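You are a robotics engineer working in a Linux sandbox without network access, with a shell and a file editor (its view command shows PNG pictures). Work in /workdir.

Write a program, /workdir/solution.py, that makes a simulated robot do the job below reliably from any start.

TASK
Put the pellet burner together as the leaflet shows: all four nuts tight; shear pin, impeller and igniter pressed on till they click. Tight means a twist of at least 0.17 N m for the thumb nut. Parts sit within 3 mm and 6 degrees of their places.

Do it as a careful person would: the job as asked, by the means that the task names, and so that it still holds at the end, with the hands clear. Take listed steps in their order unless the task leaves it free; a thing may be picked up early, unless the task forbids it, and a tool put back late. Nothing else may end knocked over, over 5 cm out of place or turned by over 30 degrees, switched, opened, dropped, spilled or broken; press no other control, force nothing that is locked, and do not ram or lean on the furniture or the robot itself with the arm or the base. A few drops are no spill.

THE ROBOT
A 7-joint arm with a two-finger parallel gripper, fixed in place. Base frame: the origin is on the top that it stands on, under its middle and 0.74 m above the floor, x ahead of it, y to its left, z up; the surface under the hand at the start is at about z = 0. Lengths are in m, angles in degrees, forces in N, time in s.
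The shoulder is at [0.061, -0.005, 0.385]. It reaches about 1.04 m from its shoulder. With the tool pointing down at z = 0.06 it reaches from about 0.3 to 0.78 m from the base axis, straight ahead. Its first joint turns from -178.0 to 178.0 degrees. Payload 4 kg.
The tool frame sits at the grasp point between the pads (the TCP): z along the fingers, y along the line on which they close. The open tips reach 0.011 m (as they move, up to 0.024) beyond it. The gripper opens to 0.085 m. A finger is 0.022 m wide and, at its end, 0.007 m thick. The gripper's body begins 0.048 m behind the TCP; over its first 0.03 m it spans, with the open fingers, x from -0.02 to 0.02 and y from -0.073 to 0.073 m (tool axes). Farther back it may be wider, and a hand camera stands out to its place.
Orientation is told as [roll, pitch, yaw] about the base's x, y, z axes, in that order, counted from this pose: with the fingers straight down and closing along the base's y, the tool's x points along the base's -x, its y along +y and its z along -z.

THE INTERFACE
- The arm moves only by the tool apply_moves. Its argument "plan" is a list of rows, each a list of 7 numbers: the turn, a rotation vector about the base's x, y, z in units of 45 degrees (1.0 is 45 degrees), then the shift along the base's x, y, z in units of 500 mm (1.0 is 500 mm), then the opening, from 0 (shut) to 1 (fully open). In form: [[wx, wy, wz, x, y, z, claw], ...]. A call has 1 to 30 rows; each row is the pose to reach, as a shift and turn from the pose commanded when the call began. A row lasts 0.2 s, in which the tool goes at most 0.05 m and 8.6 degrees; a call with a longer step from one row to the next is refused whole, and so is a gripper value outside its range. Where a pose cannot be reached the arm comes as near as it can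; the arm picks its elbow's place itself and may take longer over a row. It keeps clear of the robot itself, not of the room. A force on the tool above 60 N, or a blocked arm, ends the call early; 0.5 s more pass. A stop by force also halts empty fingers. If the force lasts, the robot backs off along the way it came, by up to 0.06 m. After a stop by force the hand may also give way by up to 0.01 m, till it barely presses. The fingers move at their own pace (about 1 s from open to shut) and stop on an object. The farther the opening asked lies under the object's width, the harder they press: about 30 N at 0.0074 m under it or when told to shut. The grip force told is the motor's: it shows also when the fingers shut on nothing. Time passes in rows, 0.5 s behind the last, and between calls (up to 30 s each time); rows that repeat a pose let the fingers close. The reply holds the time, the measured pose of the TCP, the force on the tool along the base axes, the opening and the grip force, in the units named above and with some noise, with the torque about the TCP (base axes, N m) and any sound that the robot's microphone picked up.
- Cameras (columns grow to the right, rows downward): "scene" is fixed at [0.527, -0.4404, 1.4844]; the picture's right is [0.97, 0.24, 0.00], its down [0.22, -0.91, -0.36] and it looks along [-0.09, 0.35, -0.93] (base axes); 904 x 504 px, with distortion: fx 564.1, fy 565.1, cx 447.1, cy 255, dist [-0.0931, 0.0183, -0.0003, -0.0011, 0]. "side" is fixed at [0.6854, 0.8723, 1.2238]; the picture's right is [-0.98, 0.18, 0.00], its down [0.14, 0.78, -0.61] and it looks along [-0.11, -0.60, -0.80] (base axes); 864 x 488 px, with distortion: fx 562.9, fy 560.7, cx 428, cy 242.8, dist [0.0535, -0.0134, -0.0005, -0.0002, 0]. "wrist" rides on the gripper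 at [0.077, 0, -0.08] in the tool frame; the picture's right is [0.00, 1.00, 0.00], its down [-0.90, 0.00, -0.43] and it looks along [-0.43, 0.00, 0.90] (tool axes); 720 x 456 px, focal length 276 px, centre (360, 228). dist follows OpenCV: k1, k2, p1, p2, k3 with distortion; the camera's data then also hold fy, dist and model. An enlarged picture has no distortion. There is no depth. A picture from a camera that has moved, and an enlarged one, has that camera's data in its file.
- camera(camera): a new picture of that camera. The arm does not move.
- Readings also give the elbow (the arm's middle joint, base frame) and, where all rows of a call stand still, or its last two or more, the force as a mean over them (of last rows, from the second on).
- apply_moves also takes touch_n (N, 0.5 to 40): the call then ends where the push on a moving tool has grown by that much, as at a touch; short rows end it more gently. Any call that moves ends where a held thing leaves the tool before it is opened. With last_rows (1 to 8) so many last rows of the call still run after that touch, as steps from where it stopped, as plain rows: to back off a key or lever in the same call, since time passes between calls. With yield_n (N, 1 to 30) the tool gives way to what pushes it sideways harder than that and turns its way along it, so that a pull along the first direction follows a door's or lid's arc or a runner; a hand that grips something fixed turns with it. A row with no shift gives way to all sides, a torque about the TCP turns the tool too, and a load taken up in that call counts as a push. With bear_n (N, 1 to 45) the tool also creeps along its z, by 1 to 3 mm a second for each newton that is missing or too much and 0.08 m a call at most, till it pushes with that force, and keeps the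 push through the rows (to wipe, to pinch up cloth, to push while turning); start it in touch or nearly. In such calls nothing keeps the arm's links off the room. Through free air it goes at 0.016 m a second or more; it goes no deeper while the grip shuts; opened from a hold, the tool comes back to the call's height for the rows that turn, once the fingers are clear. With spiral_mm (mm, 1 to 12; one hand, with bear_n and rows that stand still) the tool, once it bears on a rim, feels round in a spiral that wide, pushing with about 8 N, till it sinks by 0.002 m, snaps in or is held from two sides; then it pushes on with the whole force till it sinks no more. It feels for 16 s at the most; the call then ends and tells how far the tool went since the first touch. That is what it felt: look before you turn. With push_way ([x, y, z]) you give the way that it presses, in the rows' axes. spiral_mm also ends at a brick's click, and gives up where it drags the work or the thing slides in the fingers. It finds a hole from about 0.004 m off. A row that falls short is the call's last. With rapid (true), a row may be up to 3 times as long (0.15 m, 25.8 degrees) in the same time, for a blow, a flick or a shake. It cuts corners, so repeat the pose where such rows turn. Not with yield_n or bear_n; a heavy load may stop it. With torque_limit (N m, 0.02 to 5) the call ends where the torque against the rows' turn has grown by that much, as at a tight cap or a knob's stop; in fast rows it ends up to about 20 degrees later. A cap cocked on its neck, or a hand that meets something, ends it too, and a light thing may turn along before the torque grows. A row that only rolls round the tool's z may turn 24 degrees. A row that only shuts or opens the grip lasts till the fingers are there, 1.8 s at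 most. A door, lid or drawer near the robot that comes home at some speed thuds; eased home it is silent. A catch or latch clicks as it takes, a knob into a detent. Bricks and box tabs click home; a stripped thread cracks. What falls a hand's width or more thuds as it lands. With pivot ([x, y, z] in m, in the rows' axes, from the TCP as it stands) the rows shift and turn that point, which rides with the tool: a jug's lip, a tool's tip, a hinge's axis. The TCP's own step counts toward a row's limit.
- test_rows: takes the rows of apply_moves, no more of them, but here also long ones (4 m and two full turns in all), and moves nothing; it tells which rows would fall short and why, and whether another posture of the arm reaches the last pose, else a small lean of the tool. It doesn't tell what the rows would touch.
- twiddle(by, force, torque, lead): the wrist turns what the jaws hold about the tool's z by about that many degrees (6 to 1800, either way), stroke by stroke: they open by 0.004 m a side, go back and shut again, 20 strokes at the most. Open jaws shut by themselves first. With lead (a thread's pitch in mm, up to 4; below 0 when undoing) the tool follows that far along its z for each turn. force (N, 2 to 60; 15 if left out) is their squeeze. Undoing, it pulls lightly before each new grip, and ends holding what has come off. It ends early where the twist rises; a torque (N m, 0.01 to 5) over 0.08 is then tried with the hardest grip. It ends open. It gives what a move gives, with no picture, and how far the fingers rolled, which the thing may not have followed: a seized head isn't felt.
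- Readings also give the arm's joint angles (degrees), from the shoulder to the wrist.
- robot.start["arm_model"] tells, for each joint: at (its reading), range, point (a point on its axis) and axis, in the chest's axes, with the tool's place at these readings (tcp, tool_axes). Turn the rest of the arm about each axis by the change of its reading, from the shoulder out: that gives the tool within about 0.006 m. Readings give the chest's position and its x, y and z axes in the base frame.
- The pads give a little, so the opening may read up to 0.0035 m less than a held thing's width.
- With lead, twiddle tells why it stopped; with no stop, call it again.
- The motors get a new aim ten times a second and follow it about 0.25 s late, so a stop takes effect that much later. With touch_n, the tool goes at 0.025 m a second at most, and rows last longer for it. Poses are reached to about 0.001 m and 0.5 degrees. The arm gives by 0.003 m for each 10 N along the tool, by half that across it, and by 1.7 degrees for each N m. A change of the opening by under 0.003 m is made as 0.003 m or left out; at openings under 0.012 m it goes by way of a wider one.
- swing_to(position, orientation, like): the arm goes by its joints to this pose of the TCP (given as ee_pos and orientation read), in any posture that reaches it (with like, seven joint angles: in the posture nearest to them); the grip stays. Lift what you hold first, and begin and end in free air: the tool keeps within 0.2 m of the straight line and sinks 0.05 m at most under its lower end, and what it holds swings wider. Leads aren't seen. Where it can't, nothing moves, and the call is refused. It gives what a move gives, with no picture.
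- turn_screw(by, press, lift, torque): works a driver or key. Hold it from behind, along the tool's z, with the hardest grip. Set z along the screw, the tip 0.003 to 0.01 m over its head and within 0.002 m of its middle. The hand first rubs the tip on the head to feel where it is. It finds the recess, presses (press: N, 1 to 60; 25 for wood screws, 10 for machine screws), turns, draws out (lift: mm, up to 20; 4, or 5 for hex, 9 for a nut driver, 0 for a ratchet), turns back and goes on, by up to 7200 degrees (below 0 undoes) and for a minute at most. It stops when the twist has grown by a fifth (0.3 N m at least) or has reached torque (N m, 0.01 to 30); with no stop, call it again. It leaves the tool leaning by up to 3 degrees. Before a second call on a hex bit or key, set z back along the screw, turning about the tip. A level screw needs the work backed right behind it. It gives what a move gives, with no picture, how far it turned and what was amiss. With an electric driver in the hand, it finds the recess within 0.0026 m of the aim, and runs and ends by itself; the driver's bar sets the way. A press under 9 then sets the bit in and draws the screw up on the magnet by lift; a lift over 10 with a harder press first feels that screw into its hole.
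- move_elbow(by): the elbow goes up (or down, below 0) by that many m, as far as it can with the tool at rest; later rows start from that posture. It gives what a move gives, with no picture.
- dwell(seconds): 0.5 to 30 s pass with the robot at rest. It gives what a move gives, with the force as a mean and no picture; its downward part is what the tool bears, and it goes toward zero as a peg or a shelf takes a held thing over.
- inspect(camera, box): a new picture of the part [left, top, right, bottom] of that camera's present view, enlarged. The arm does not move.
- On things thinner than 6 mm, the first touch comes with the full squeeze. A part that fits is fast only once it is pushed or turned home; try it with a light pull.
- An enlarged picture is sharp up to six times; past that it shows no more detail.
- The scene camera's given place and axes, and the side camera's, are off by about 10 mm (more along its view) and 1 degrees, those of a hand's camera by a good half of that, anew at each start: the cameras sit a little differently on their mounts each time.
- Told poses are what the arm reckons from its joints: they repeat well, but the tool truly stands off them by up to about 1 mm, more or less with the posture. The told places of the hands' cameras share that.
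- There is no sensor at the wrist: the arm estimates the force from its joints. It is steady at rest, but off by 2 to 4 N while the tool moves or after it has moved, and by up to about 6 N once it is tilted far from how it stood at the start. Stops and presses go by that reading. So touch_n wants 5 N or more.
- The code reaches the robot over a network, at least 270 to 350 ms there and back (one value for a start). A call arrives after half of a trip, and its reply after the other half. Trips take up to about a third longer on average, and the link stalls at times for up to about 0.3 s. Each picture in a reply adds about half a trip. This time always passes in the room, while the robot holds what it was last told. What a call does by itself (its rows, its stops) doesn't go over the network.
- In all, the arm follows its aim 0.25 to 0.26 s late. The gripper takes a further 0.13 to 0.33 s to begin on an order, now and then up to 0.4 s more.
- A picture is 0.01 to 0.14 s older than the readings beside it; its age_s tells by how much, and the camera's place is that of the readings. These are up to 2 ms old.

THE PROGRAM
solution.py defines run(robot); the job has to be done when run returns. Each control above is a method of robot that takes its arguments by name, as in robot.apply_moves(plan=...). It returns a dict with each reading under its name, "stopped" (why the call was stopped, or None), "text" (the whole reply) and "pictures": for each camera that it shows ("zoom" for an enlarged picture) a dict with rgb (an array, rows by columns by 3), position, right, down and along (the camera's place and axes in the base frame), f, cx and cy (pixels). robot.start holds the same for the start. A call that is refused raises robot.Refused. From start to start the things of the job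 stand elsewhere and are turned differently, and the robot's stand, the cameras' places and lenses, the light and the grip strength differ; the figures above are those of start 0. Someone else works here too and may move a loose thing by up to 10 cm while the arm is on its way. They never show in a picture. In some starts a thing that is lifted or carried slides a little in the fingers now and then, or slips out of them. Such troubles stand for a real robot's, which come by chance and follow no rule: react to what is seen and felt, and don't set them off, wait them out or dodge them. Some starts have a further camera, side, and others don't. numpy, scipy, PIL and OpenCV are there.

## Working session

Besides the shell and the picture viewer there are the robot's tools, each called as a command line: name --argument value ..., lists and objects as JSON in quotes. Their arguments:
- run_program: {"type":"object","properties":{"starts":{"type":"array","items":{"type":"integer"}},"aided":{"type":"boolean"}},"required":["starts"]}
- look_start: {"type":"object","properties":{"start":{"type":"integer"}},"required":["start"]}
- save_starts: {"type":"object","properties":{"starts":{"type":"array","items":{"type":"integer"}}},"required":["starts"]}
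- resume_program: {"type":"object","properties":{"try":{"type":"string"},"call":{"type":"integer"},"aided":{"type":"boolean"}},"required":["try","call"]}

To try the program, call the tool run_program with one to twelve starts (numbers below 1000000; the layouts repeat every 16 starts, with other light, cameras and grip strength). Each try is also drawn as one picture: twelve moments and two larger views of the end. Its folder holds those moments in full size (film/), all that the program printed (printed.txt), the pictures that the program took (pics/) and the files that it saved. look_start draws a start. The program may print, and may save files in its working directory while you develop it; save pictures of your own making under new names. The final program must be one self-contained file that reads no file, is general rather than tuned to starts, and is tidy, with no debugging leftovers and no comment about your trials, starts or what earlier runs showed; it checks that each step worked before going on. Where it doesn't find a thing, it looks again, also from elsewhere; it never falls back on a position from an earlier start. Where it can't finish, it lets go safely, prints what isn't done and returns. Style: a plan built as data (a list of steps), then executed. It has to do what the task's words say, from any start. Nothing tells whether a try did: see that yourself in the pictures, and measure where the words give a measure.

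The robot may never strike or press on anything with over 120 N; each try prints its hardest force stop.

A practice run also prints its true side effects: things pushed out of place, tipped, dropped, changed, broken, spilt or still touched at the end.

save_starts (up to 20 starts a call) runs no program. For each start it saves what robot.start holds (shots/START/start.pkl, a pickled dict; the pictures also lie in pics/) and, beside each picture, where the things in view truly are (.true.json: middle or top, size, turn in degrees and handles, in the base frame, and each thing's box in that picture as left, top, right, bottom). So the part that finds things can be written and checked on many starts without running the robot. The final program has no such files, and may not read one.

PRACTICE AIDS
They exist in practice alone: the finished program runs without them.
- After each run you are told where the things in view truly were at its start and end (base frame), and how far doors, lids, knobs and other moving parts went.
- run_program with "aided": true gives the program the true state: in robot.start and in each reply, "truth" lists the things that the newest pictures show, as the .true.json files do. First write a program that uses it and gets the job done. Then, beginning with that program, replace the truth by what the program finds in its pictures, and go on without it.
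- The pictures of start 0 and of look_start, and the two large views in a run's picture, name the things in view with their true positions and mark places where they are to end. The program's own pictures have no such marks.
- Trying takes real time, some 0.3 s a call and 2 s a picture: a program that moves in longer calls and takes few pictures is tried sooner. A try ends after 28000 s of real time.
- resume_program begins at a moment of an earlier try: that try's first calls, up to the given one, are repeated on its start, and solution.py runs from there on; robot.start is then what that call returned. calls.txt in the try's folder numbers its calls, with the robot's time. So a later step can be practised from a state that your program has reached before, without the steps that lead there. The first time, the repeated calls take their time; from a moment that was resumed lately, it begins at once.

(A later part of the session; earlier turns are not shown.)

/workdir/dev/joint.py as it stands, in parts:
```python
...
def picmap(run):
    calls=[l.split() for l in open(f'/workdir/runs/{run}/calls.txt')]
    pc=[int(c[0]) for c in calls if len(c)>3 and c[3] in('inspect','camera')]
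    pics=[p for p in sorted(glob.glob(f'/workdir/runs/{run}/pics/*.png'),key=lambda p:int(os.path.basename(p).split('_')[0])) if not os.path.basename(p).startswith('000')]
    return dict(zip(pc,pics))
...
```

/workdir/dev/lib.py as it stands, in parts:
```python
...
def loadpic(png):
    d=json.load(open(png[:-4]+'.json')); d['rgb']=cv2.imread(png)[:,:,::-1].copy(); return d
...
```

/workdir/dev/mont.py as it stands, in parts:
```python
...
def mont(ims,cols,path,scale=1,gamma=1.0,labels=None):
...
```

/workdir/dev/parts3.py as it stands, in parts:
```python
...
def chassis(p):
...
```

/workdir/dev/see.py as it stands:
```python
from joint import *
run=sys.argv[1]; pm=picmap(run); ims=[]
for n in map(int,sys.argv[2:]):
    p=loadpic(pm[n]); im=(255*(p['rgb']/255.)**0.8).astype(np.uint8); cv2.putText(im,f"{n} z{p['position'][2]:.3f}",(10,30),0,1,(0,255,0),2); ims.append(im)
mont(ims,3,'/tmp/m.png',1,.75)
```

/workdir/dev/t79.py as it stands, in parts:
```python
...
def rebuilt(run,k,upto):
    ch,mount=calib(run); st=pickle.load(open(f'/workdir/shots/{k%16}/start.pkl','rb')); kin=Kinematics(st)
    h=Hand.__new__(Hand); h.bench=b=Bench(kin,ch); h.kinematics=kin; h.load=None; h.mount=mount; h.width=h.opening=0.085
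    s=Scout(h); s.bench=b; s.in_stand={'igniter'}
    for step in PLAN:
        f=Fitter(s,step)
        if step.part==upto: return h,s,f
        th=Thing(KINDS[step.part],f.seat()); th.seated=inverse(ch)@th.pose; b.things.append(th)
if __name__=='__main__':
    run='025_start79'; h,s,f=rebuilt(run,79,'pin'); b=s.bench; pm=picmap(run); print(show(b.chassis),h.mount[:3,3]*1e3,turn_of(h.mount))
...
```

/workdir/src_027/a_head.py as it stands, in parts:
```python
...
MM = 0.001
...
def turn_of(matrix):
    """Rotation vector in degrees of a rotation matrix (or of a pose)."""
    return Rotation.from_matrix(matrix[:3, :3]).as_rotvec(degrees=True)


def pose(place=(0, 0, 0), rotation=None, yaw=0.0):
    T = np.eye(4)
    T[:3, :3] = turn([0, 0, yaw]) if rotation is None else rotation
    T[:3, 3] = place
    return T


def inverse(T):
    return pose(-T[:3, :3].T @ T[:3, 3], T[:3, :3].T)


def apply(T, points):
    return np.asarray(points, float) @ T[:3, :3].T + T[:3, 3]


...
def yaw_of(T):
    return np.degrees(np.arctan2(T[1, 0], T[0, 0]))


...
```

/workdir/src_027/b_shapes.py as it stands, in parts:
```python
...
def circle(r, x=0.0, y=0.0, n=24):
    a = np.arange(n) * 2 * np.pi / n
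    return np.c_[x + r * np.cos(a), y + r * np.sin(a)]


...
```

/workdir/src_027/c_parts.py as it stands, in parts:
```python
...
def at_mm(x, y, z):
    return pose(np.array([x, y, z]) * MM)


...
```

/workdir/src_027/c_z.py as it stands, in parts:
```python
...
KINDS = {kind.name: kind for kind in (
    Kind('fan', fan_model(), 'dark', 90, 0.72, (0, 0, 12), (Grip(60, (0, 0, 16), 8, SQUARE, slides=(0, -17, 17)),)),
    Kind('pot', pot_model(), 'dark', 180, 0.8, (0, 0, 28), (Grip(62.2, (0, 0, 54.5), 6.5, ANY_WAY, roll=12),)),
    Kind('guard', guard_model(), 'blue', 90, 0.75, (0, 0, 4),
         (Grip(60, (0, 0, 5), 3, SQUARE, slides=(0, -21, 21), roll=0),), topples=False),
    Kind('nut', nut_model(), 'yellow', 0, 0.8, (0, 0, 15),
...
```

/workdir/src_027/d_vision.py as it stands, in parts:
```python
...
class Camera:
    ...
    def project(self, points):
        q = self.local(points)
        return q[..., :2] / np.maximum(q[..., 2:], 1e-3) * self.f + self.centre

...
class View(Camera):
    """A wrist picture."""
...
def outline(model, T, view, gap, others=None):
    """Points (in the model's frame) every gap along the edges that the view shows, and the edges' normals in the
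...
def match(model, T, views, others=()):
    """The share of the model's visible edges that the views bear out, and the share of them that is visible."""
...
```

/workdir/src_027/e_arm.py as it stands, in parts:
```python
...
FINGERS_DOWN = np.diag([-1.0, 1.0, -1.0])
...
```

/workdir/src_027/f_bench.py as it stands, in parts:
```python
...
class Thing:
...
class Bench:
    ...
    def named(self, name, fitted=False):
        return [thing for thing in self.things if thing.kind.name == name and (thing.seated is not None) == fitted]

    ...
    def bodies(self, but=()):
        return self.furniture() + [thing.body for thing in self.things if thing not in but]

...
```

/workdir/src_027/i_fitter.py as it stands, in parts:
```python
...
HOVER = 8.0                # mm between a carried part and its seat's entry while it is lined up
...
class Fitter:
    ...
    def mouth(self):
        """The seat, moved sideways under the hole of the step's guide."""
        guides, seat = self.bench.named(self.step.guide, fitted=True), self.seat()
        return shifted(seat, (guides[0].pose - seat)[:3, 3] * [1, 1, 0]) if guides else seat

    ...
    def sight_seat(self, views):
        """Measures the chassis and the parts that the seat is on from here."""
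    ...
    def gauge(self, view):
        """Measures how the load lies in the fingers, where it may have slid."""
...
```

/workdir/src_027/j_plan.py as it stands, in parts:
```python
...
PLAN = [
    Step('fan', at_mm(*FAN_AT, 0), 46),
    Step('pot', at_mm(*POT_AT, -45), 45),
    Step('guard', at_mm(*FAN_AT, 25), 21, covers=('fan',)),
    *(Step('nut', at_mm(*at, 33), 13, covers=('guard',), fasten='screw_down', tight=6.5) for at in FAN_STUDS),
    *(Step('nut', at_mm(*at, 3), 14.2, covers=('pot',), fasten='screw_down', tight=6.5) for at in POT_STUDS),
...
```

```bash
cd /workdir; for k in 85 93; do echo $k; awk '$4!="apply_moves"{printf "%s:%d:%s ", $1,$2,substr($4,1,2)} END{print ""}' runs/027_start$k/calls.txt | fold -w 230; done
```

```text
85
1:7:sw 3:9:ca 4:16:sw 6:18:ca 7:24:sw 9:26:ca 10:32:sw 12:33:ca 13:37:sw 14:41:sw 16:42:in 17:43:in 18:43:in 19:44:in 20:47:sw 22:49:in 23:49:in 24:50:in 25:50:in 26:53:sw 28:55:in 29:56:in 30:56:in 31:56:in 32:60:sw 33:63:sw 35:6
4:in 36:64:in 37:65:in 38:65:in 39:68:sw 41:69:in 42:69:in 43:70:in 44:70:in 45:104:sw 47:105:in 48:109:sw 50:110:in 51:115:sw 52:118:sw 55:121:in 60:131:in 62:136:sw 64:138:in 65:139:ca 70:148:in 72:156:sw 75:159:in 80:169:in 82:
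175:sw 84:178:in 85:178:ca 93:190:in 95:196:sw 96:199:sw 100:203:in 105:212:in 107:217:sw 108:220:sw 110:222:in 111:222:ca 116:229:in 118:235:sw 119:238:sw 123:242:in 125:245:sw 128:248:in 129:249:in 130:249:in 131:250:in 132:255:
sw 135:259:in 137:262:sw 140:265:in 141:266:in 142:266:in 143:267:in 144:270:sw 146:272:in 147:276:sw 149:277:in 150:278:in 151:278:in 152:279:in 153:284:sw 155:285:in 156:289:sw 158:291:in 159:291:in 160:292:in 161:292:in 162:298
:sw 164:299:in 165:303:sw 167:305:in 168:305:in 169:306:in 170:306:in 171:308:sw 173:310:in 174:310:in 175:311:in 176:311:in 177:314:sw 178:317:sw 180:319:in 181:319:in 182:320:in 183:320:in 184:324:sw 186:325:in 187:326:in 188:32
6:in 189:326:in 190:329:sw 192:331:in 193:331:in 194:332:in 195:332:in 196:340:sw 197:344:sw 198:347:sw 201:350:in 203:353:sw 206:357:in 207:357:in 208:358:in 209:358:in 210:362:sw 212:363:in 213:367:sw 215:369:in 216:369:in 217:3
70:in 218:370:in 219:376:sw 221:377:in 222:381:sw 224:382:in 225:383:in 226:383:in 227:384:in 228:389:sw 230:391:in 231:395:sw 233:396:in 234:397:in 235:397:in 236:398:in 237:400:sw 238:402:sw 241:406:in 242:406:in 243:407:in 244:
407:in 245:412:sw 246:415:sw 248:416:in 249:417:in 250:417:in 251:418:in 252:420:sw 254:422:in 255:422:in 256:423:in 257:423:in 258:425:sw 260:427:in 261:427:in 262:428:in 263:428:in 264:436:sw 265:439:sw 266:443:sw 269:446:in 274
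:456:in 276:461:sw 277:464:sw 279:466:in 280:466:ca 286:474:in 288:480:sw 394:716:in 396:723:sw 400:727:in 402:730:sw 405:734:in 406:734:in 407:735:in 408:735:in 409:741:sw 412:744:in 414:747:sw 417:750:in 418:751:in 419:751:in 42
0:752:in 421:756:sw 423:757:in 424:761:sw 426:762:in 427:766:sw 430:770:in 435:779:in 437:783:sw 439:785:in 440:786:ca 448:795:in 450:801:sw 557:1037:in 559:1045:sw 560:1047:sw 564:1051:in 569:1060:in 571:1065:sw 573:1067:in 574:1
067:ca 582:1077:in 584:1083:sw 694:1326:in 696:1338:sw 697:1341:sw 701:1344:in 706:1353:in 708:1374:sw 714:1383:in 716:1410:sw 720:1414:in 725:1424:in 727:1433:sw 730:1436:in 731:1437:ca 736:1444:in 738:1450:sw 850:1691:in 852:169
6:sw 853:1699:sw 857:1704:in 862:1713:in 864:1718:sw 867:1722:in 868:1722:ca 876:1731:in 878:1736:sw 882:1740:in 887:1750:in 889:1755:sw 891:1758:in 892:1758:ca 897:1765:in 899:1771:sw 903:1775:in 908:1785:in 910:1789:sw 913:1793:
in 914:1793:ca 919:1800:in 921:1810:sw 924:1812:in 929:1821:in 931:1826:sw 932:1829:sw 935:1833:in 936:1834:ca 948:1854:sw 952:1859:in 957:1868:in 959:1874:sw 961:1876:in 962:1876:ca 971:1891:sw 975:1895:in 981:1906:in 983:1911:sw
 986:1915:in 987:1916:ca 992:1923:in 994:1929:sw 997:1932:in 1002:1941:in 1004:1945:sw 1006:1948:in 1007:1948:ca 1014:1965:sw 1018:1969:in 1023:1979:in 1025:1984:sw 1028:1988:in 1029:1989:ca 1037:1998:in 1039:2003:sw 1043:2006:in 
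1048:2016:in 1050:2020:sw 1053:2024:in 1054:2024:ca 1062:2034:in 1063:2034:in 1064:2035:in 
93
1:7:sw 3:9:ca 4:17:sw 6:18:ca 7:24:sw 9:26:ca 10:32:sw 12:34:ca 13:40:sw 15:42:in 16:42:in 17:43:in 18:43:in 19:45:sw 21:47:in 22:47:in 23:48:in 24:48:in 25:50:sw 27:52:in 28:52:in 29:53:in 30:53:in 31:56:sw 32:59:sw 34:60:in 35:6
1:in 36:61:in 37:62:in 38:89:sw 40:90:in 41:96:sw 42:98:sw 45:101:in 50:111:in 52:115:sw 54:117:in 55:118:ca 60:127:in 62:133:sw 65:136:in 70:146:in 72:150:sw 74:153:in 75:154:ca 80:162:in 82:168:sw 83:171:sw 87:175:in 92:185:in 9
4:190:sw 96:192:in 97:193:ca 103:201:in 105:208:sw 109:212:in 114:221:in 116:227:sw 118:229:in 119:229:ca 126:238:in 128:244:sw 287:531:in 289:539:sw 293:543:in 298:552:in 300:558:sw 302:561:in 303:561:ca 311:571:in 313:577:sw 426
:822:in 428:829:sw 432:833:in 437:842:in 439:847:sw 441:849:in 442:850:ca 448:857:in 450:863:sw 579:1117:in 581:1128:sw 585:1132:in 590:1141:in 592:1149:sw 595:1152:in 596:1153:ca 601:1160:in 603:1163:sw 745:1437:in 747:1444:sw 74
8:1448:sw 752:1452:in 757:1461:in 759:1466:sw 760:1469:sw 763:1473:in 764:1474:ca 769:1480:in 771:1484:sw 775:1489:in 780:1499:in 782:1503:sw 784:1505:in 785:1506:ca 790:1513:in 792:1519:sw 796:1523:in 801:1533:in 803:1538:sw 806:
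1542:in 807:1542:ca 812:1549:in 814:1566:sw 817:1569:in 822:1579:in 824:1587:sw 827:1591:in 828:1592:ca 830:1603:sw 833:1607:in 834:1607:ca 842:1616:in 843:1617:ca 849:1624:in 850:1625:ca 855:1631:in 856:1632:ca 865:1646:sw 868:16
50:in 869:1651:ca 874:1657:in 875:1657:ca 881:1665:in 882:1665:ca 887:1672:in 889:1693:sw 895:1701:in 897:1709:sw 900:1712:in 901:1713:in 902:1713:in 903:1714:in 904:1716:sw 906:1718:in 907:1721:sw 909:1722:in 910:1731:sw 913:1734
:in 918:1743:in 920:1766:sw 926:1775:in 928:1803:sw 932:1808:in 937:1817:in 939:1826:sw 940:1830:sw 943:1834:in 944:1834:ca 952:1845:sw 955:1849:in 956:1850:ca 964:1861:sw 967:1865:in 968:1865:ca 975:1874:in 978:1880:sw 987:1901:s
w 991:1905:in 996:1914:in 998:1919:sw 1000:1921:in 1001:1922:ca 1008:1935:sw 1012:1940:in 1017:1951:in 1019:1958:sw 1020:1963:sw 1023:1966:in 1024:1967:ca 1029:1975:in 1031:1984:sw 1034:1987:in 1039:1997:in 1041:2003:sw 1043:2005:
in 1044:2006:ca 1055:2031:sw 1059:2035:in 1064:2045:in 1066:2053:sw 1069:2057:in 1070:2058:ca 1078:2068:in 1080:2078:sw 1084:2081:in 1089:2091:in 1091:2097:sw 1094:2101:in 1095:2101:ca 1100:2108:in 1101:2108:in 1102:2109:in 
```

```bash
cd /workdir/dev; python see.py 027_start85 123 135 146 155 164 201 212 221 230 269 400 412; cp /tmp/m.png /tmp/m85.png; python see.py 027_start93 812 827 833 842 868 881 887 895 913 926 943 975; cp /tmp/m.png /tmp/m93.png; python - <<'E'
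import cv2
for f in ('/tmp/m85.png','/tmp/m93.png'):
    im=cv2.imread(f); cv2.imwrite(f,cv2.resize(im,None,fx=.7,fy=.7,interpolation=cv2.INTER_AREA))
E
```

```text
(no output)
```

View /tmp/m85.png

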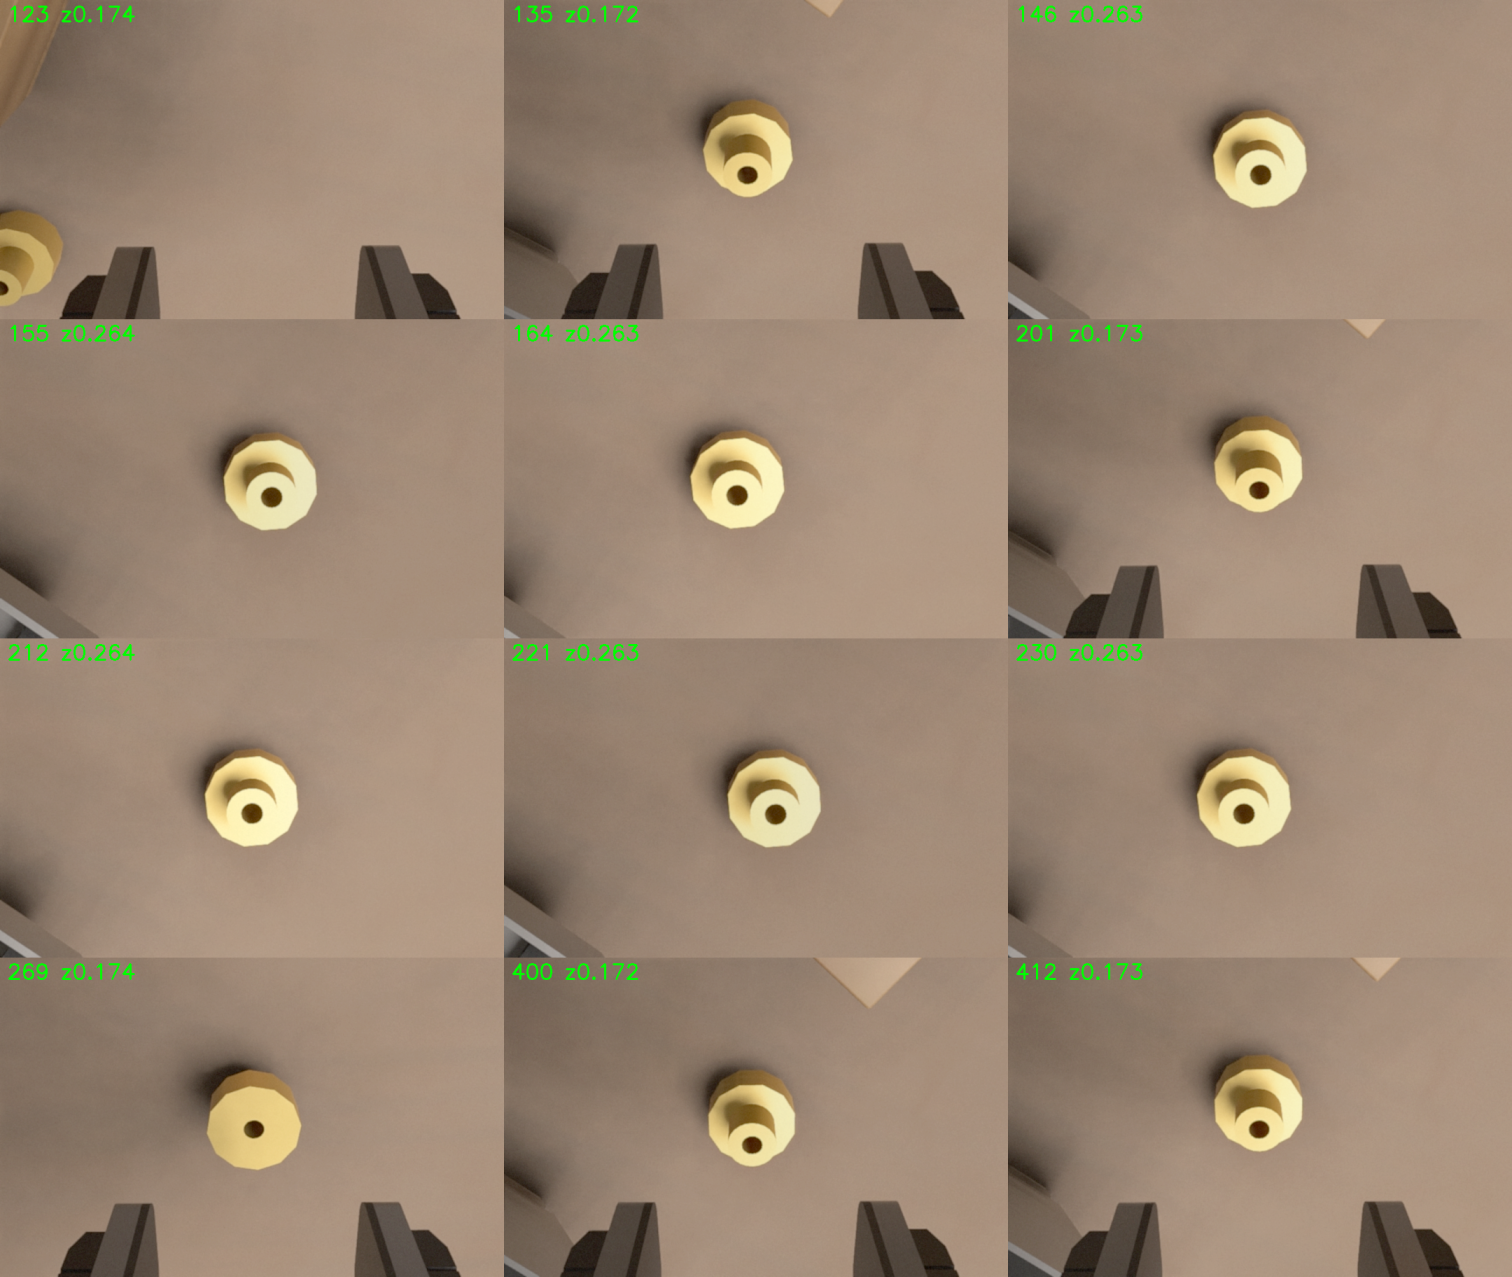

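View /tmp/m93.png

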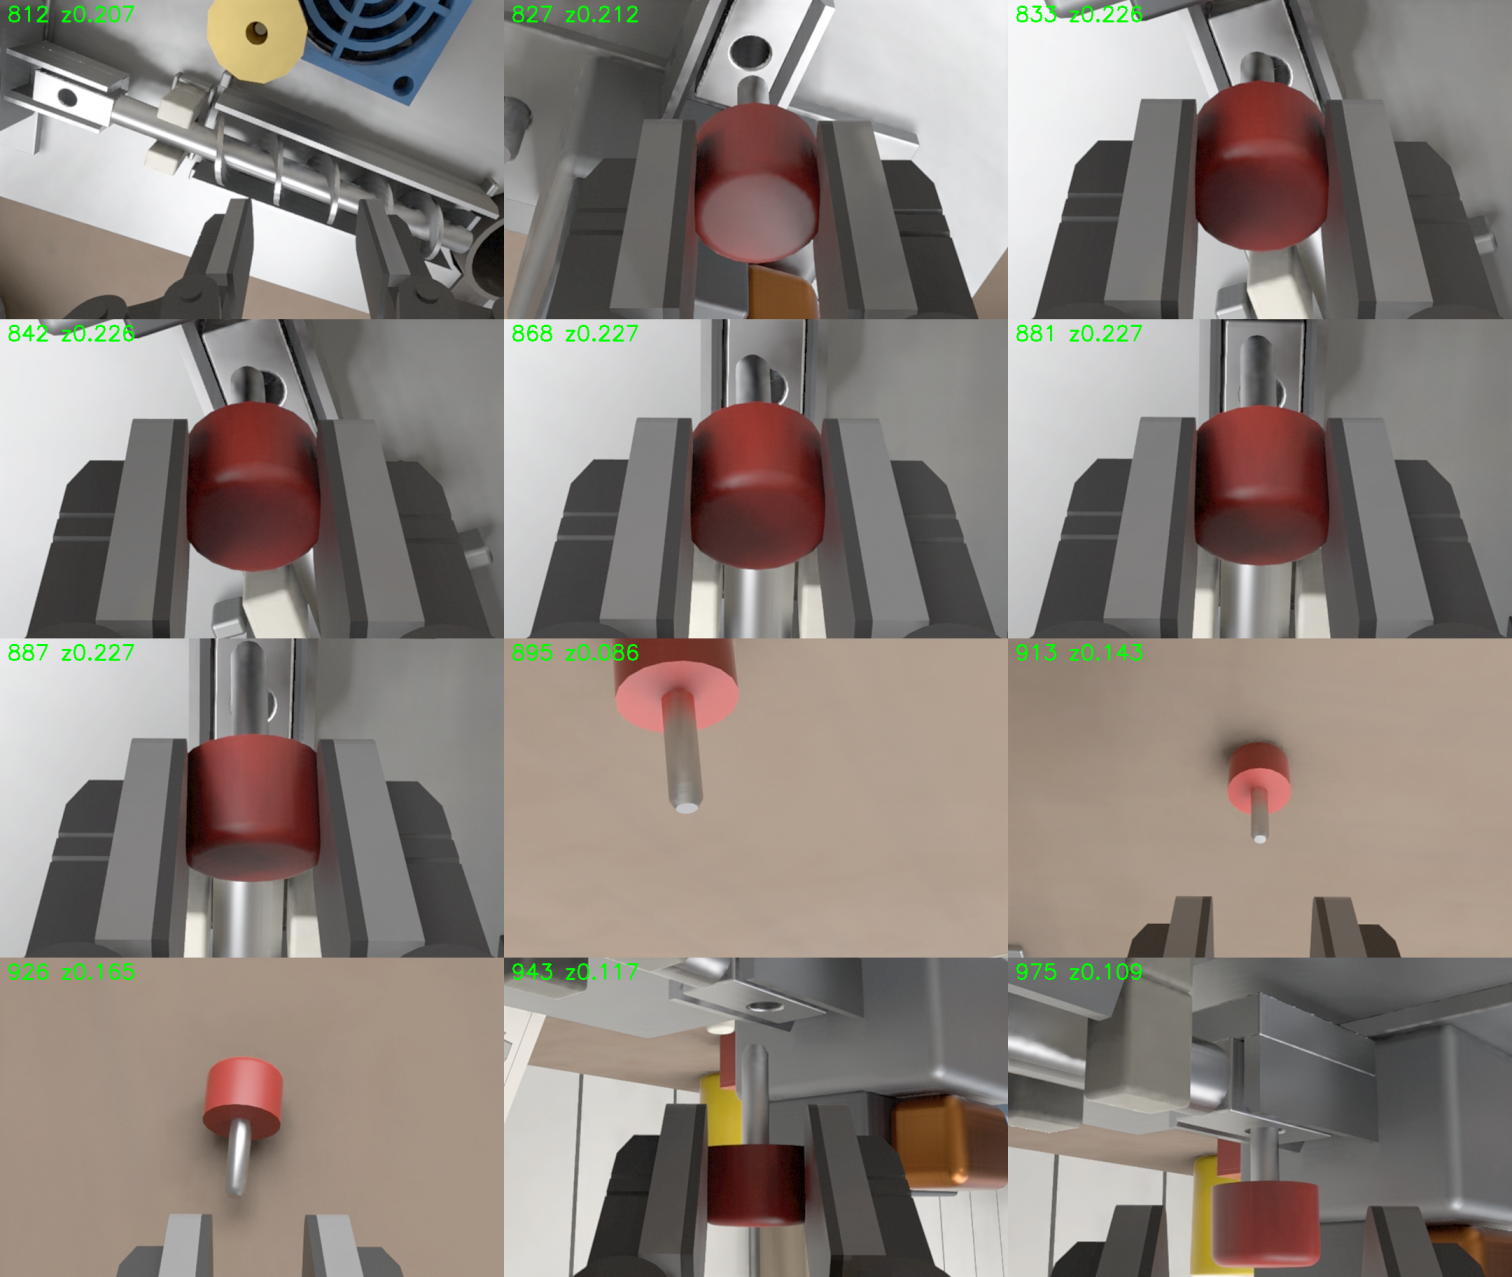

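```bash
cd /workdir/dev; cat > t93.py <<'E'
from t79 import *
def replay(run,k,pairs,w=.018):
    h,s,f=rebuilt(run,k,'pin'); b=s.bench; pm=picmap(run); K=KINDS['pin']; ims=[]
    h.load=Thing(K,np.eye(4)); b.things.append(h.load)
    for n in pairs:
        close,wide=(View(loadpic(pm[m]),h.mount,w) for m in (n,n+1))
        believed=f.mouth()@at_mm(0,0,f.step.entry+HOVER)
        h.in_hand=inverse(close.tool)@believed; f.gauge(close); f.sight_seat([close,wide])
        seat=f.seat(); R=seat[:3,:3]; aug=b.named('auger')[0]; mot=b.named('motor')[0]; nom=b.chassis@PLAN[8].seat
        print(n,'tool tilt',turn_of(pose(yaw=-yaw_of(close.tool))@close.tool@inverse(pose(rotation=FINGERS_DOWN))).round(1),'pin-seat',((h.load.pose-seat)[:3,3]@R*1e3).round(1),'pin tilt',(h.load.pose[:3,2]@R*57.3).round(1)[:2],
              'mouth',((f.mouth()-seat)[:3,3]@R*1e3).round(1),'motor',((mot.pose-nom)[:3,3]@R*1e3).round(1),'in hand',(h.in_hand[:3,3]*1e3).round(1),'m',np.round([match(*t.body,[close],b.bodies([t]))[0] for t in (h.load,aug,mot)],2))
        im=(255*(close.rgb/255.)**.8).astype(np.uint8)
        for t,c in ((h.load,(0,255,0)),(aug,(255,0,255)),(mot,(255,255,0))):
            for u in close.project(apply(t.pose,outline(*t.body,close,.4*MM,b.bodies([t]))[0])): cv2.circle(im,(int(u[0]),int(u[1])),1,c,-1)
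        ims.append(im)
    mont(ims[:6],3,'/tmp/m.png',1,.8)
if __name__=='__main__': replay(f'027_start{sys.argv[1]}',int(sys.argv[1]),[*map(int,sys.argv[2:])])
E
python t93.py 93 827 833 842 849 855 868 874 881; grep -n "def pin_model" -A8 ../src/c_parts.py; grep -n "def auger_model" -A16 ../src/c_parts.py; grep -n "'pin'" -A3 ../src/c_parts.py | head -20
```

```text
91:def pin_model():
92-    shaft = rounded([(1.5, 0), (2.4, 1.4), (2.4, 18)], show='fso')
93-    return Model(shaft + rounded([(9, 18), *fillet(9, 31.1, 2.2)], 'red', 'fso'))
94-
95-
96-def igniter_model():
97-    rod = rounded([(3, 0), (4.6, 1.8), (4.6, 48.2)], show='fso')
98-    return Model(rod + rounded([(8.55, 48.2), (8.55, 72.4), (5.1, 76.4)], 'white', 'fso') + [line(circle(5.1), 76.4)])
99-
74:def auger_model():
75-    """Its origin is the middle of the pin hole; it lies along x."""
76-    pieces = [box(-11.8, 15.9, -6, 6, -5.9, 5.9, 'grey'), cylinder(5.9, 15.9, 174.4, 0, 0, 'grey', 'st').moved(LYING),
77-              line(circle(3.3, n=12), 5.9), line(circle(3.3, n=12), -5.9, -1)]
78-    turns = np.linspace(0, 5, 101)
79-    out = np.c_[0 * turns, np.cos(2 * np.pi * turns), np.sin(2 * np.pi * turns)]
80-    for start in (51.9, 54.0):
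81-        rim = (13.9 * out + np.outer(start + 24 * turns, [1, 0, 0])) * MM
82-        pieces.append(Piece(np.hstack([rim[:-1], rim[1:], out[:-1], out[1:], np.zeros((100, 1))])))
83-    return Model(pieces)
84-
85-
86-def impeller_model():
87-    blade = box(7, 26.3, -7.15, 7.15, -0.9, 0.9, 'white').moved(pose([0, 0, 4.3 * MM], turn([30, 0, 0])))
88-    return Model(rounded([(8.1, 0), *fillet(8.1, 22, 2.3)], 'white') + [blade.moved(pose(yaw=60 * k)) for k in range(6)])
89-
90-
150:IN_STAND = {'igniter': at_mm(-20, 0, 8), 'pin': at_mm(20, 0, 38)}
151-CHASSIS, LEAFLET, BASE, ROOM = chassis_model(), leaflet_model(), base_model(), room_model()
152-MAST, MUG_HANDLE = Model([cylinder(58, 120, 1100, -55, 168, n=12)]), Model([cylinder(72, 15, 85, n=12)])
153-Traceback (most recent call last):
  File "/workdir/dev/t93.py", line 17, in <module>
    if __name__=='__main__': replay(f'027_start{sys.argv[1]}',int(sys.argv[1]),[*map(int,sys.argv[2:])])
                             ~~~~~~^^^^^^^^^^^^^^^^^^^^^^^^^^^^^^^^^^^^^^^^^^^^^^^^^^^^^^^^^^^^^^^^^^^^^
  File "/workdir/dev/t93.py", line 9, in replay
    seat=f.seat(); R=seat[:3,:3]; aug=b.named('auger')[0]; mot=b.named('motor')[0]; nom=b.chassis@PLAN[8].seat
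                                      ~~~~~~~~~~~~~~~~^^^
IndexError: list index out of range
```

View /tmp/m.png

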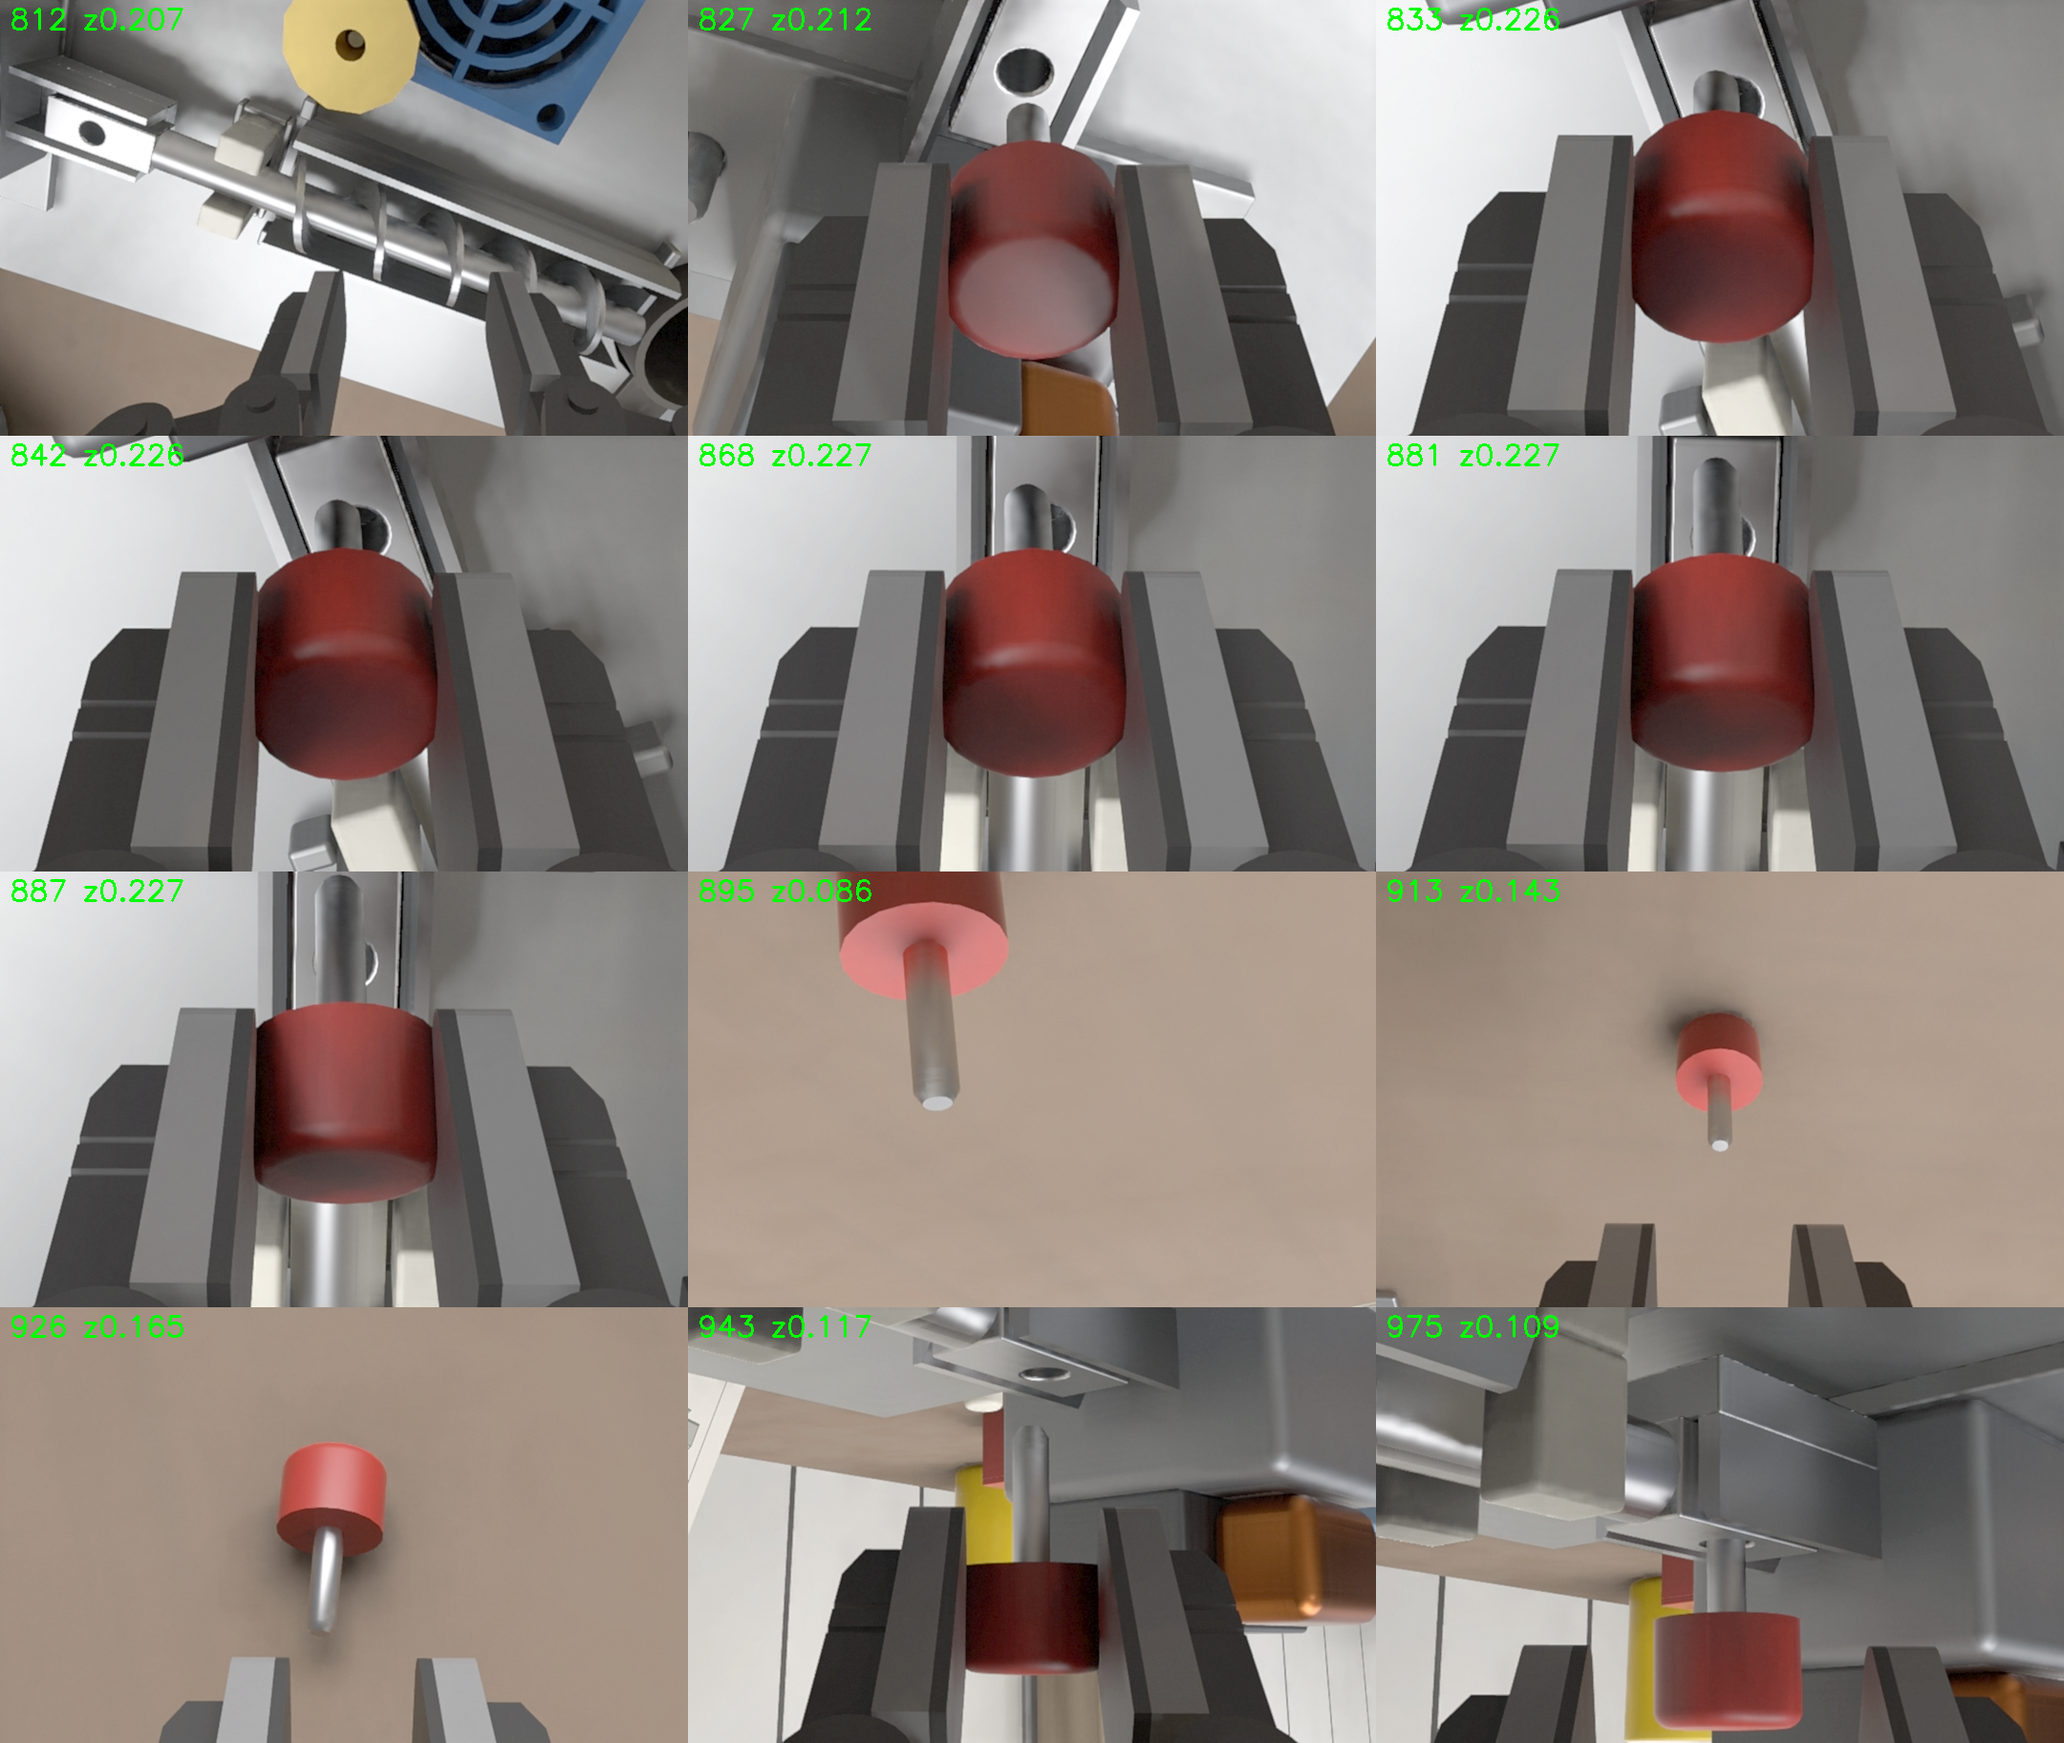

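```bash
cd /workdir/dev; sed -i "s/b.named('auger')\[0\]/b.named('auger',fitted=True)[0]/; s/b.named('motor')\[0\]/b.named('motor',fitted=True)[0]/" t93.py; python t93.py 93 827 833 842 849 855 868 874 881
```

```text
827 tool tilt [  -8.3   -0.8 -179.8] pin-seat [ 0.9  0.3 28.3] pin tilt [0.6 0.4] mouth [0.3 0.3 0. ] motor [ 0.   0.1 -0.2] in hand [ 2.6 -0.2 45.3] m [0.89 0.96 0.8 ]
833 tool tilt [  14.4    3.6 -179.2] pin-seat [-0.3 -0.2 25.5] pin tilt [0.2 0.1] mouth [0.1 0.1 0. ] motor [ 0.   0.4 -0. ] in hand [-2.   0.9 43.9] m [0.83 0.76 0.74]
842 tool tilt [  13.6    3.7 -179.3] pin-seat [ 0.2 -0.8 25.7] pin tilt [-0.2  0.3] mouth [0.2 0.1 0. ] motor [-0.   0.3 -0. ] in hand [-2.   0.9 43.8] m [0.82 0.77 0.73]
849 tool tilt [  14.3    2.9 -179.3] pin-seat [-0.6 -0.  25.9] pin tilt [-0.1  0.2] mouth [0.1 0.1 0. ] motor [-0.   0.3 -0. ] in hand [-1.6  0.7 43.1] m [0.75 0.76 0.69]
855 tool tilt [  14.2    2.9 -179.3] pin-seat [-0.6  0.2 25.9] pin tilt [-0.1  0.1] mouth [0.1 0.1 0. ] motor [-0.   0.3  0. ] in hand [-2.1  0.7 43.8] m [0.72 0.71 0.74]
868 tool tilt [  14.6    2.9 -179.2] pin-seat [ 1.4 -0.4 25.4] pin tilt [-0.2  0.1] mouth [0.3 0.2 0. ] motor [-0.2  0.3  0.1] in hand [-2.7  0.9 44.5] m [0.69 0.79 0.79]
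874 tool tilt [  15.3    2.5 -179.2] pin-seat [ 0.2 -0.4 25.9] pin tilt [-0.   0.1] mouth [0.1 0.2 0. ] motor [-0.2  0.2  0. ] in hand [-2.3  0.7 43.9] m [0.59 0.75 0.84]
881 tool tilt [  15.7    3.1 -179.1] pin-seat [-0.4  0.4 26.1] pin tilt [0.1 0. ] mouth [0.  0.2 0. ] motor [-0.2  0.2  0.1] in hand [-1.8  0.7 43.5] m [0.41 0.72 0.82]
```

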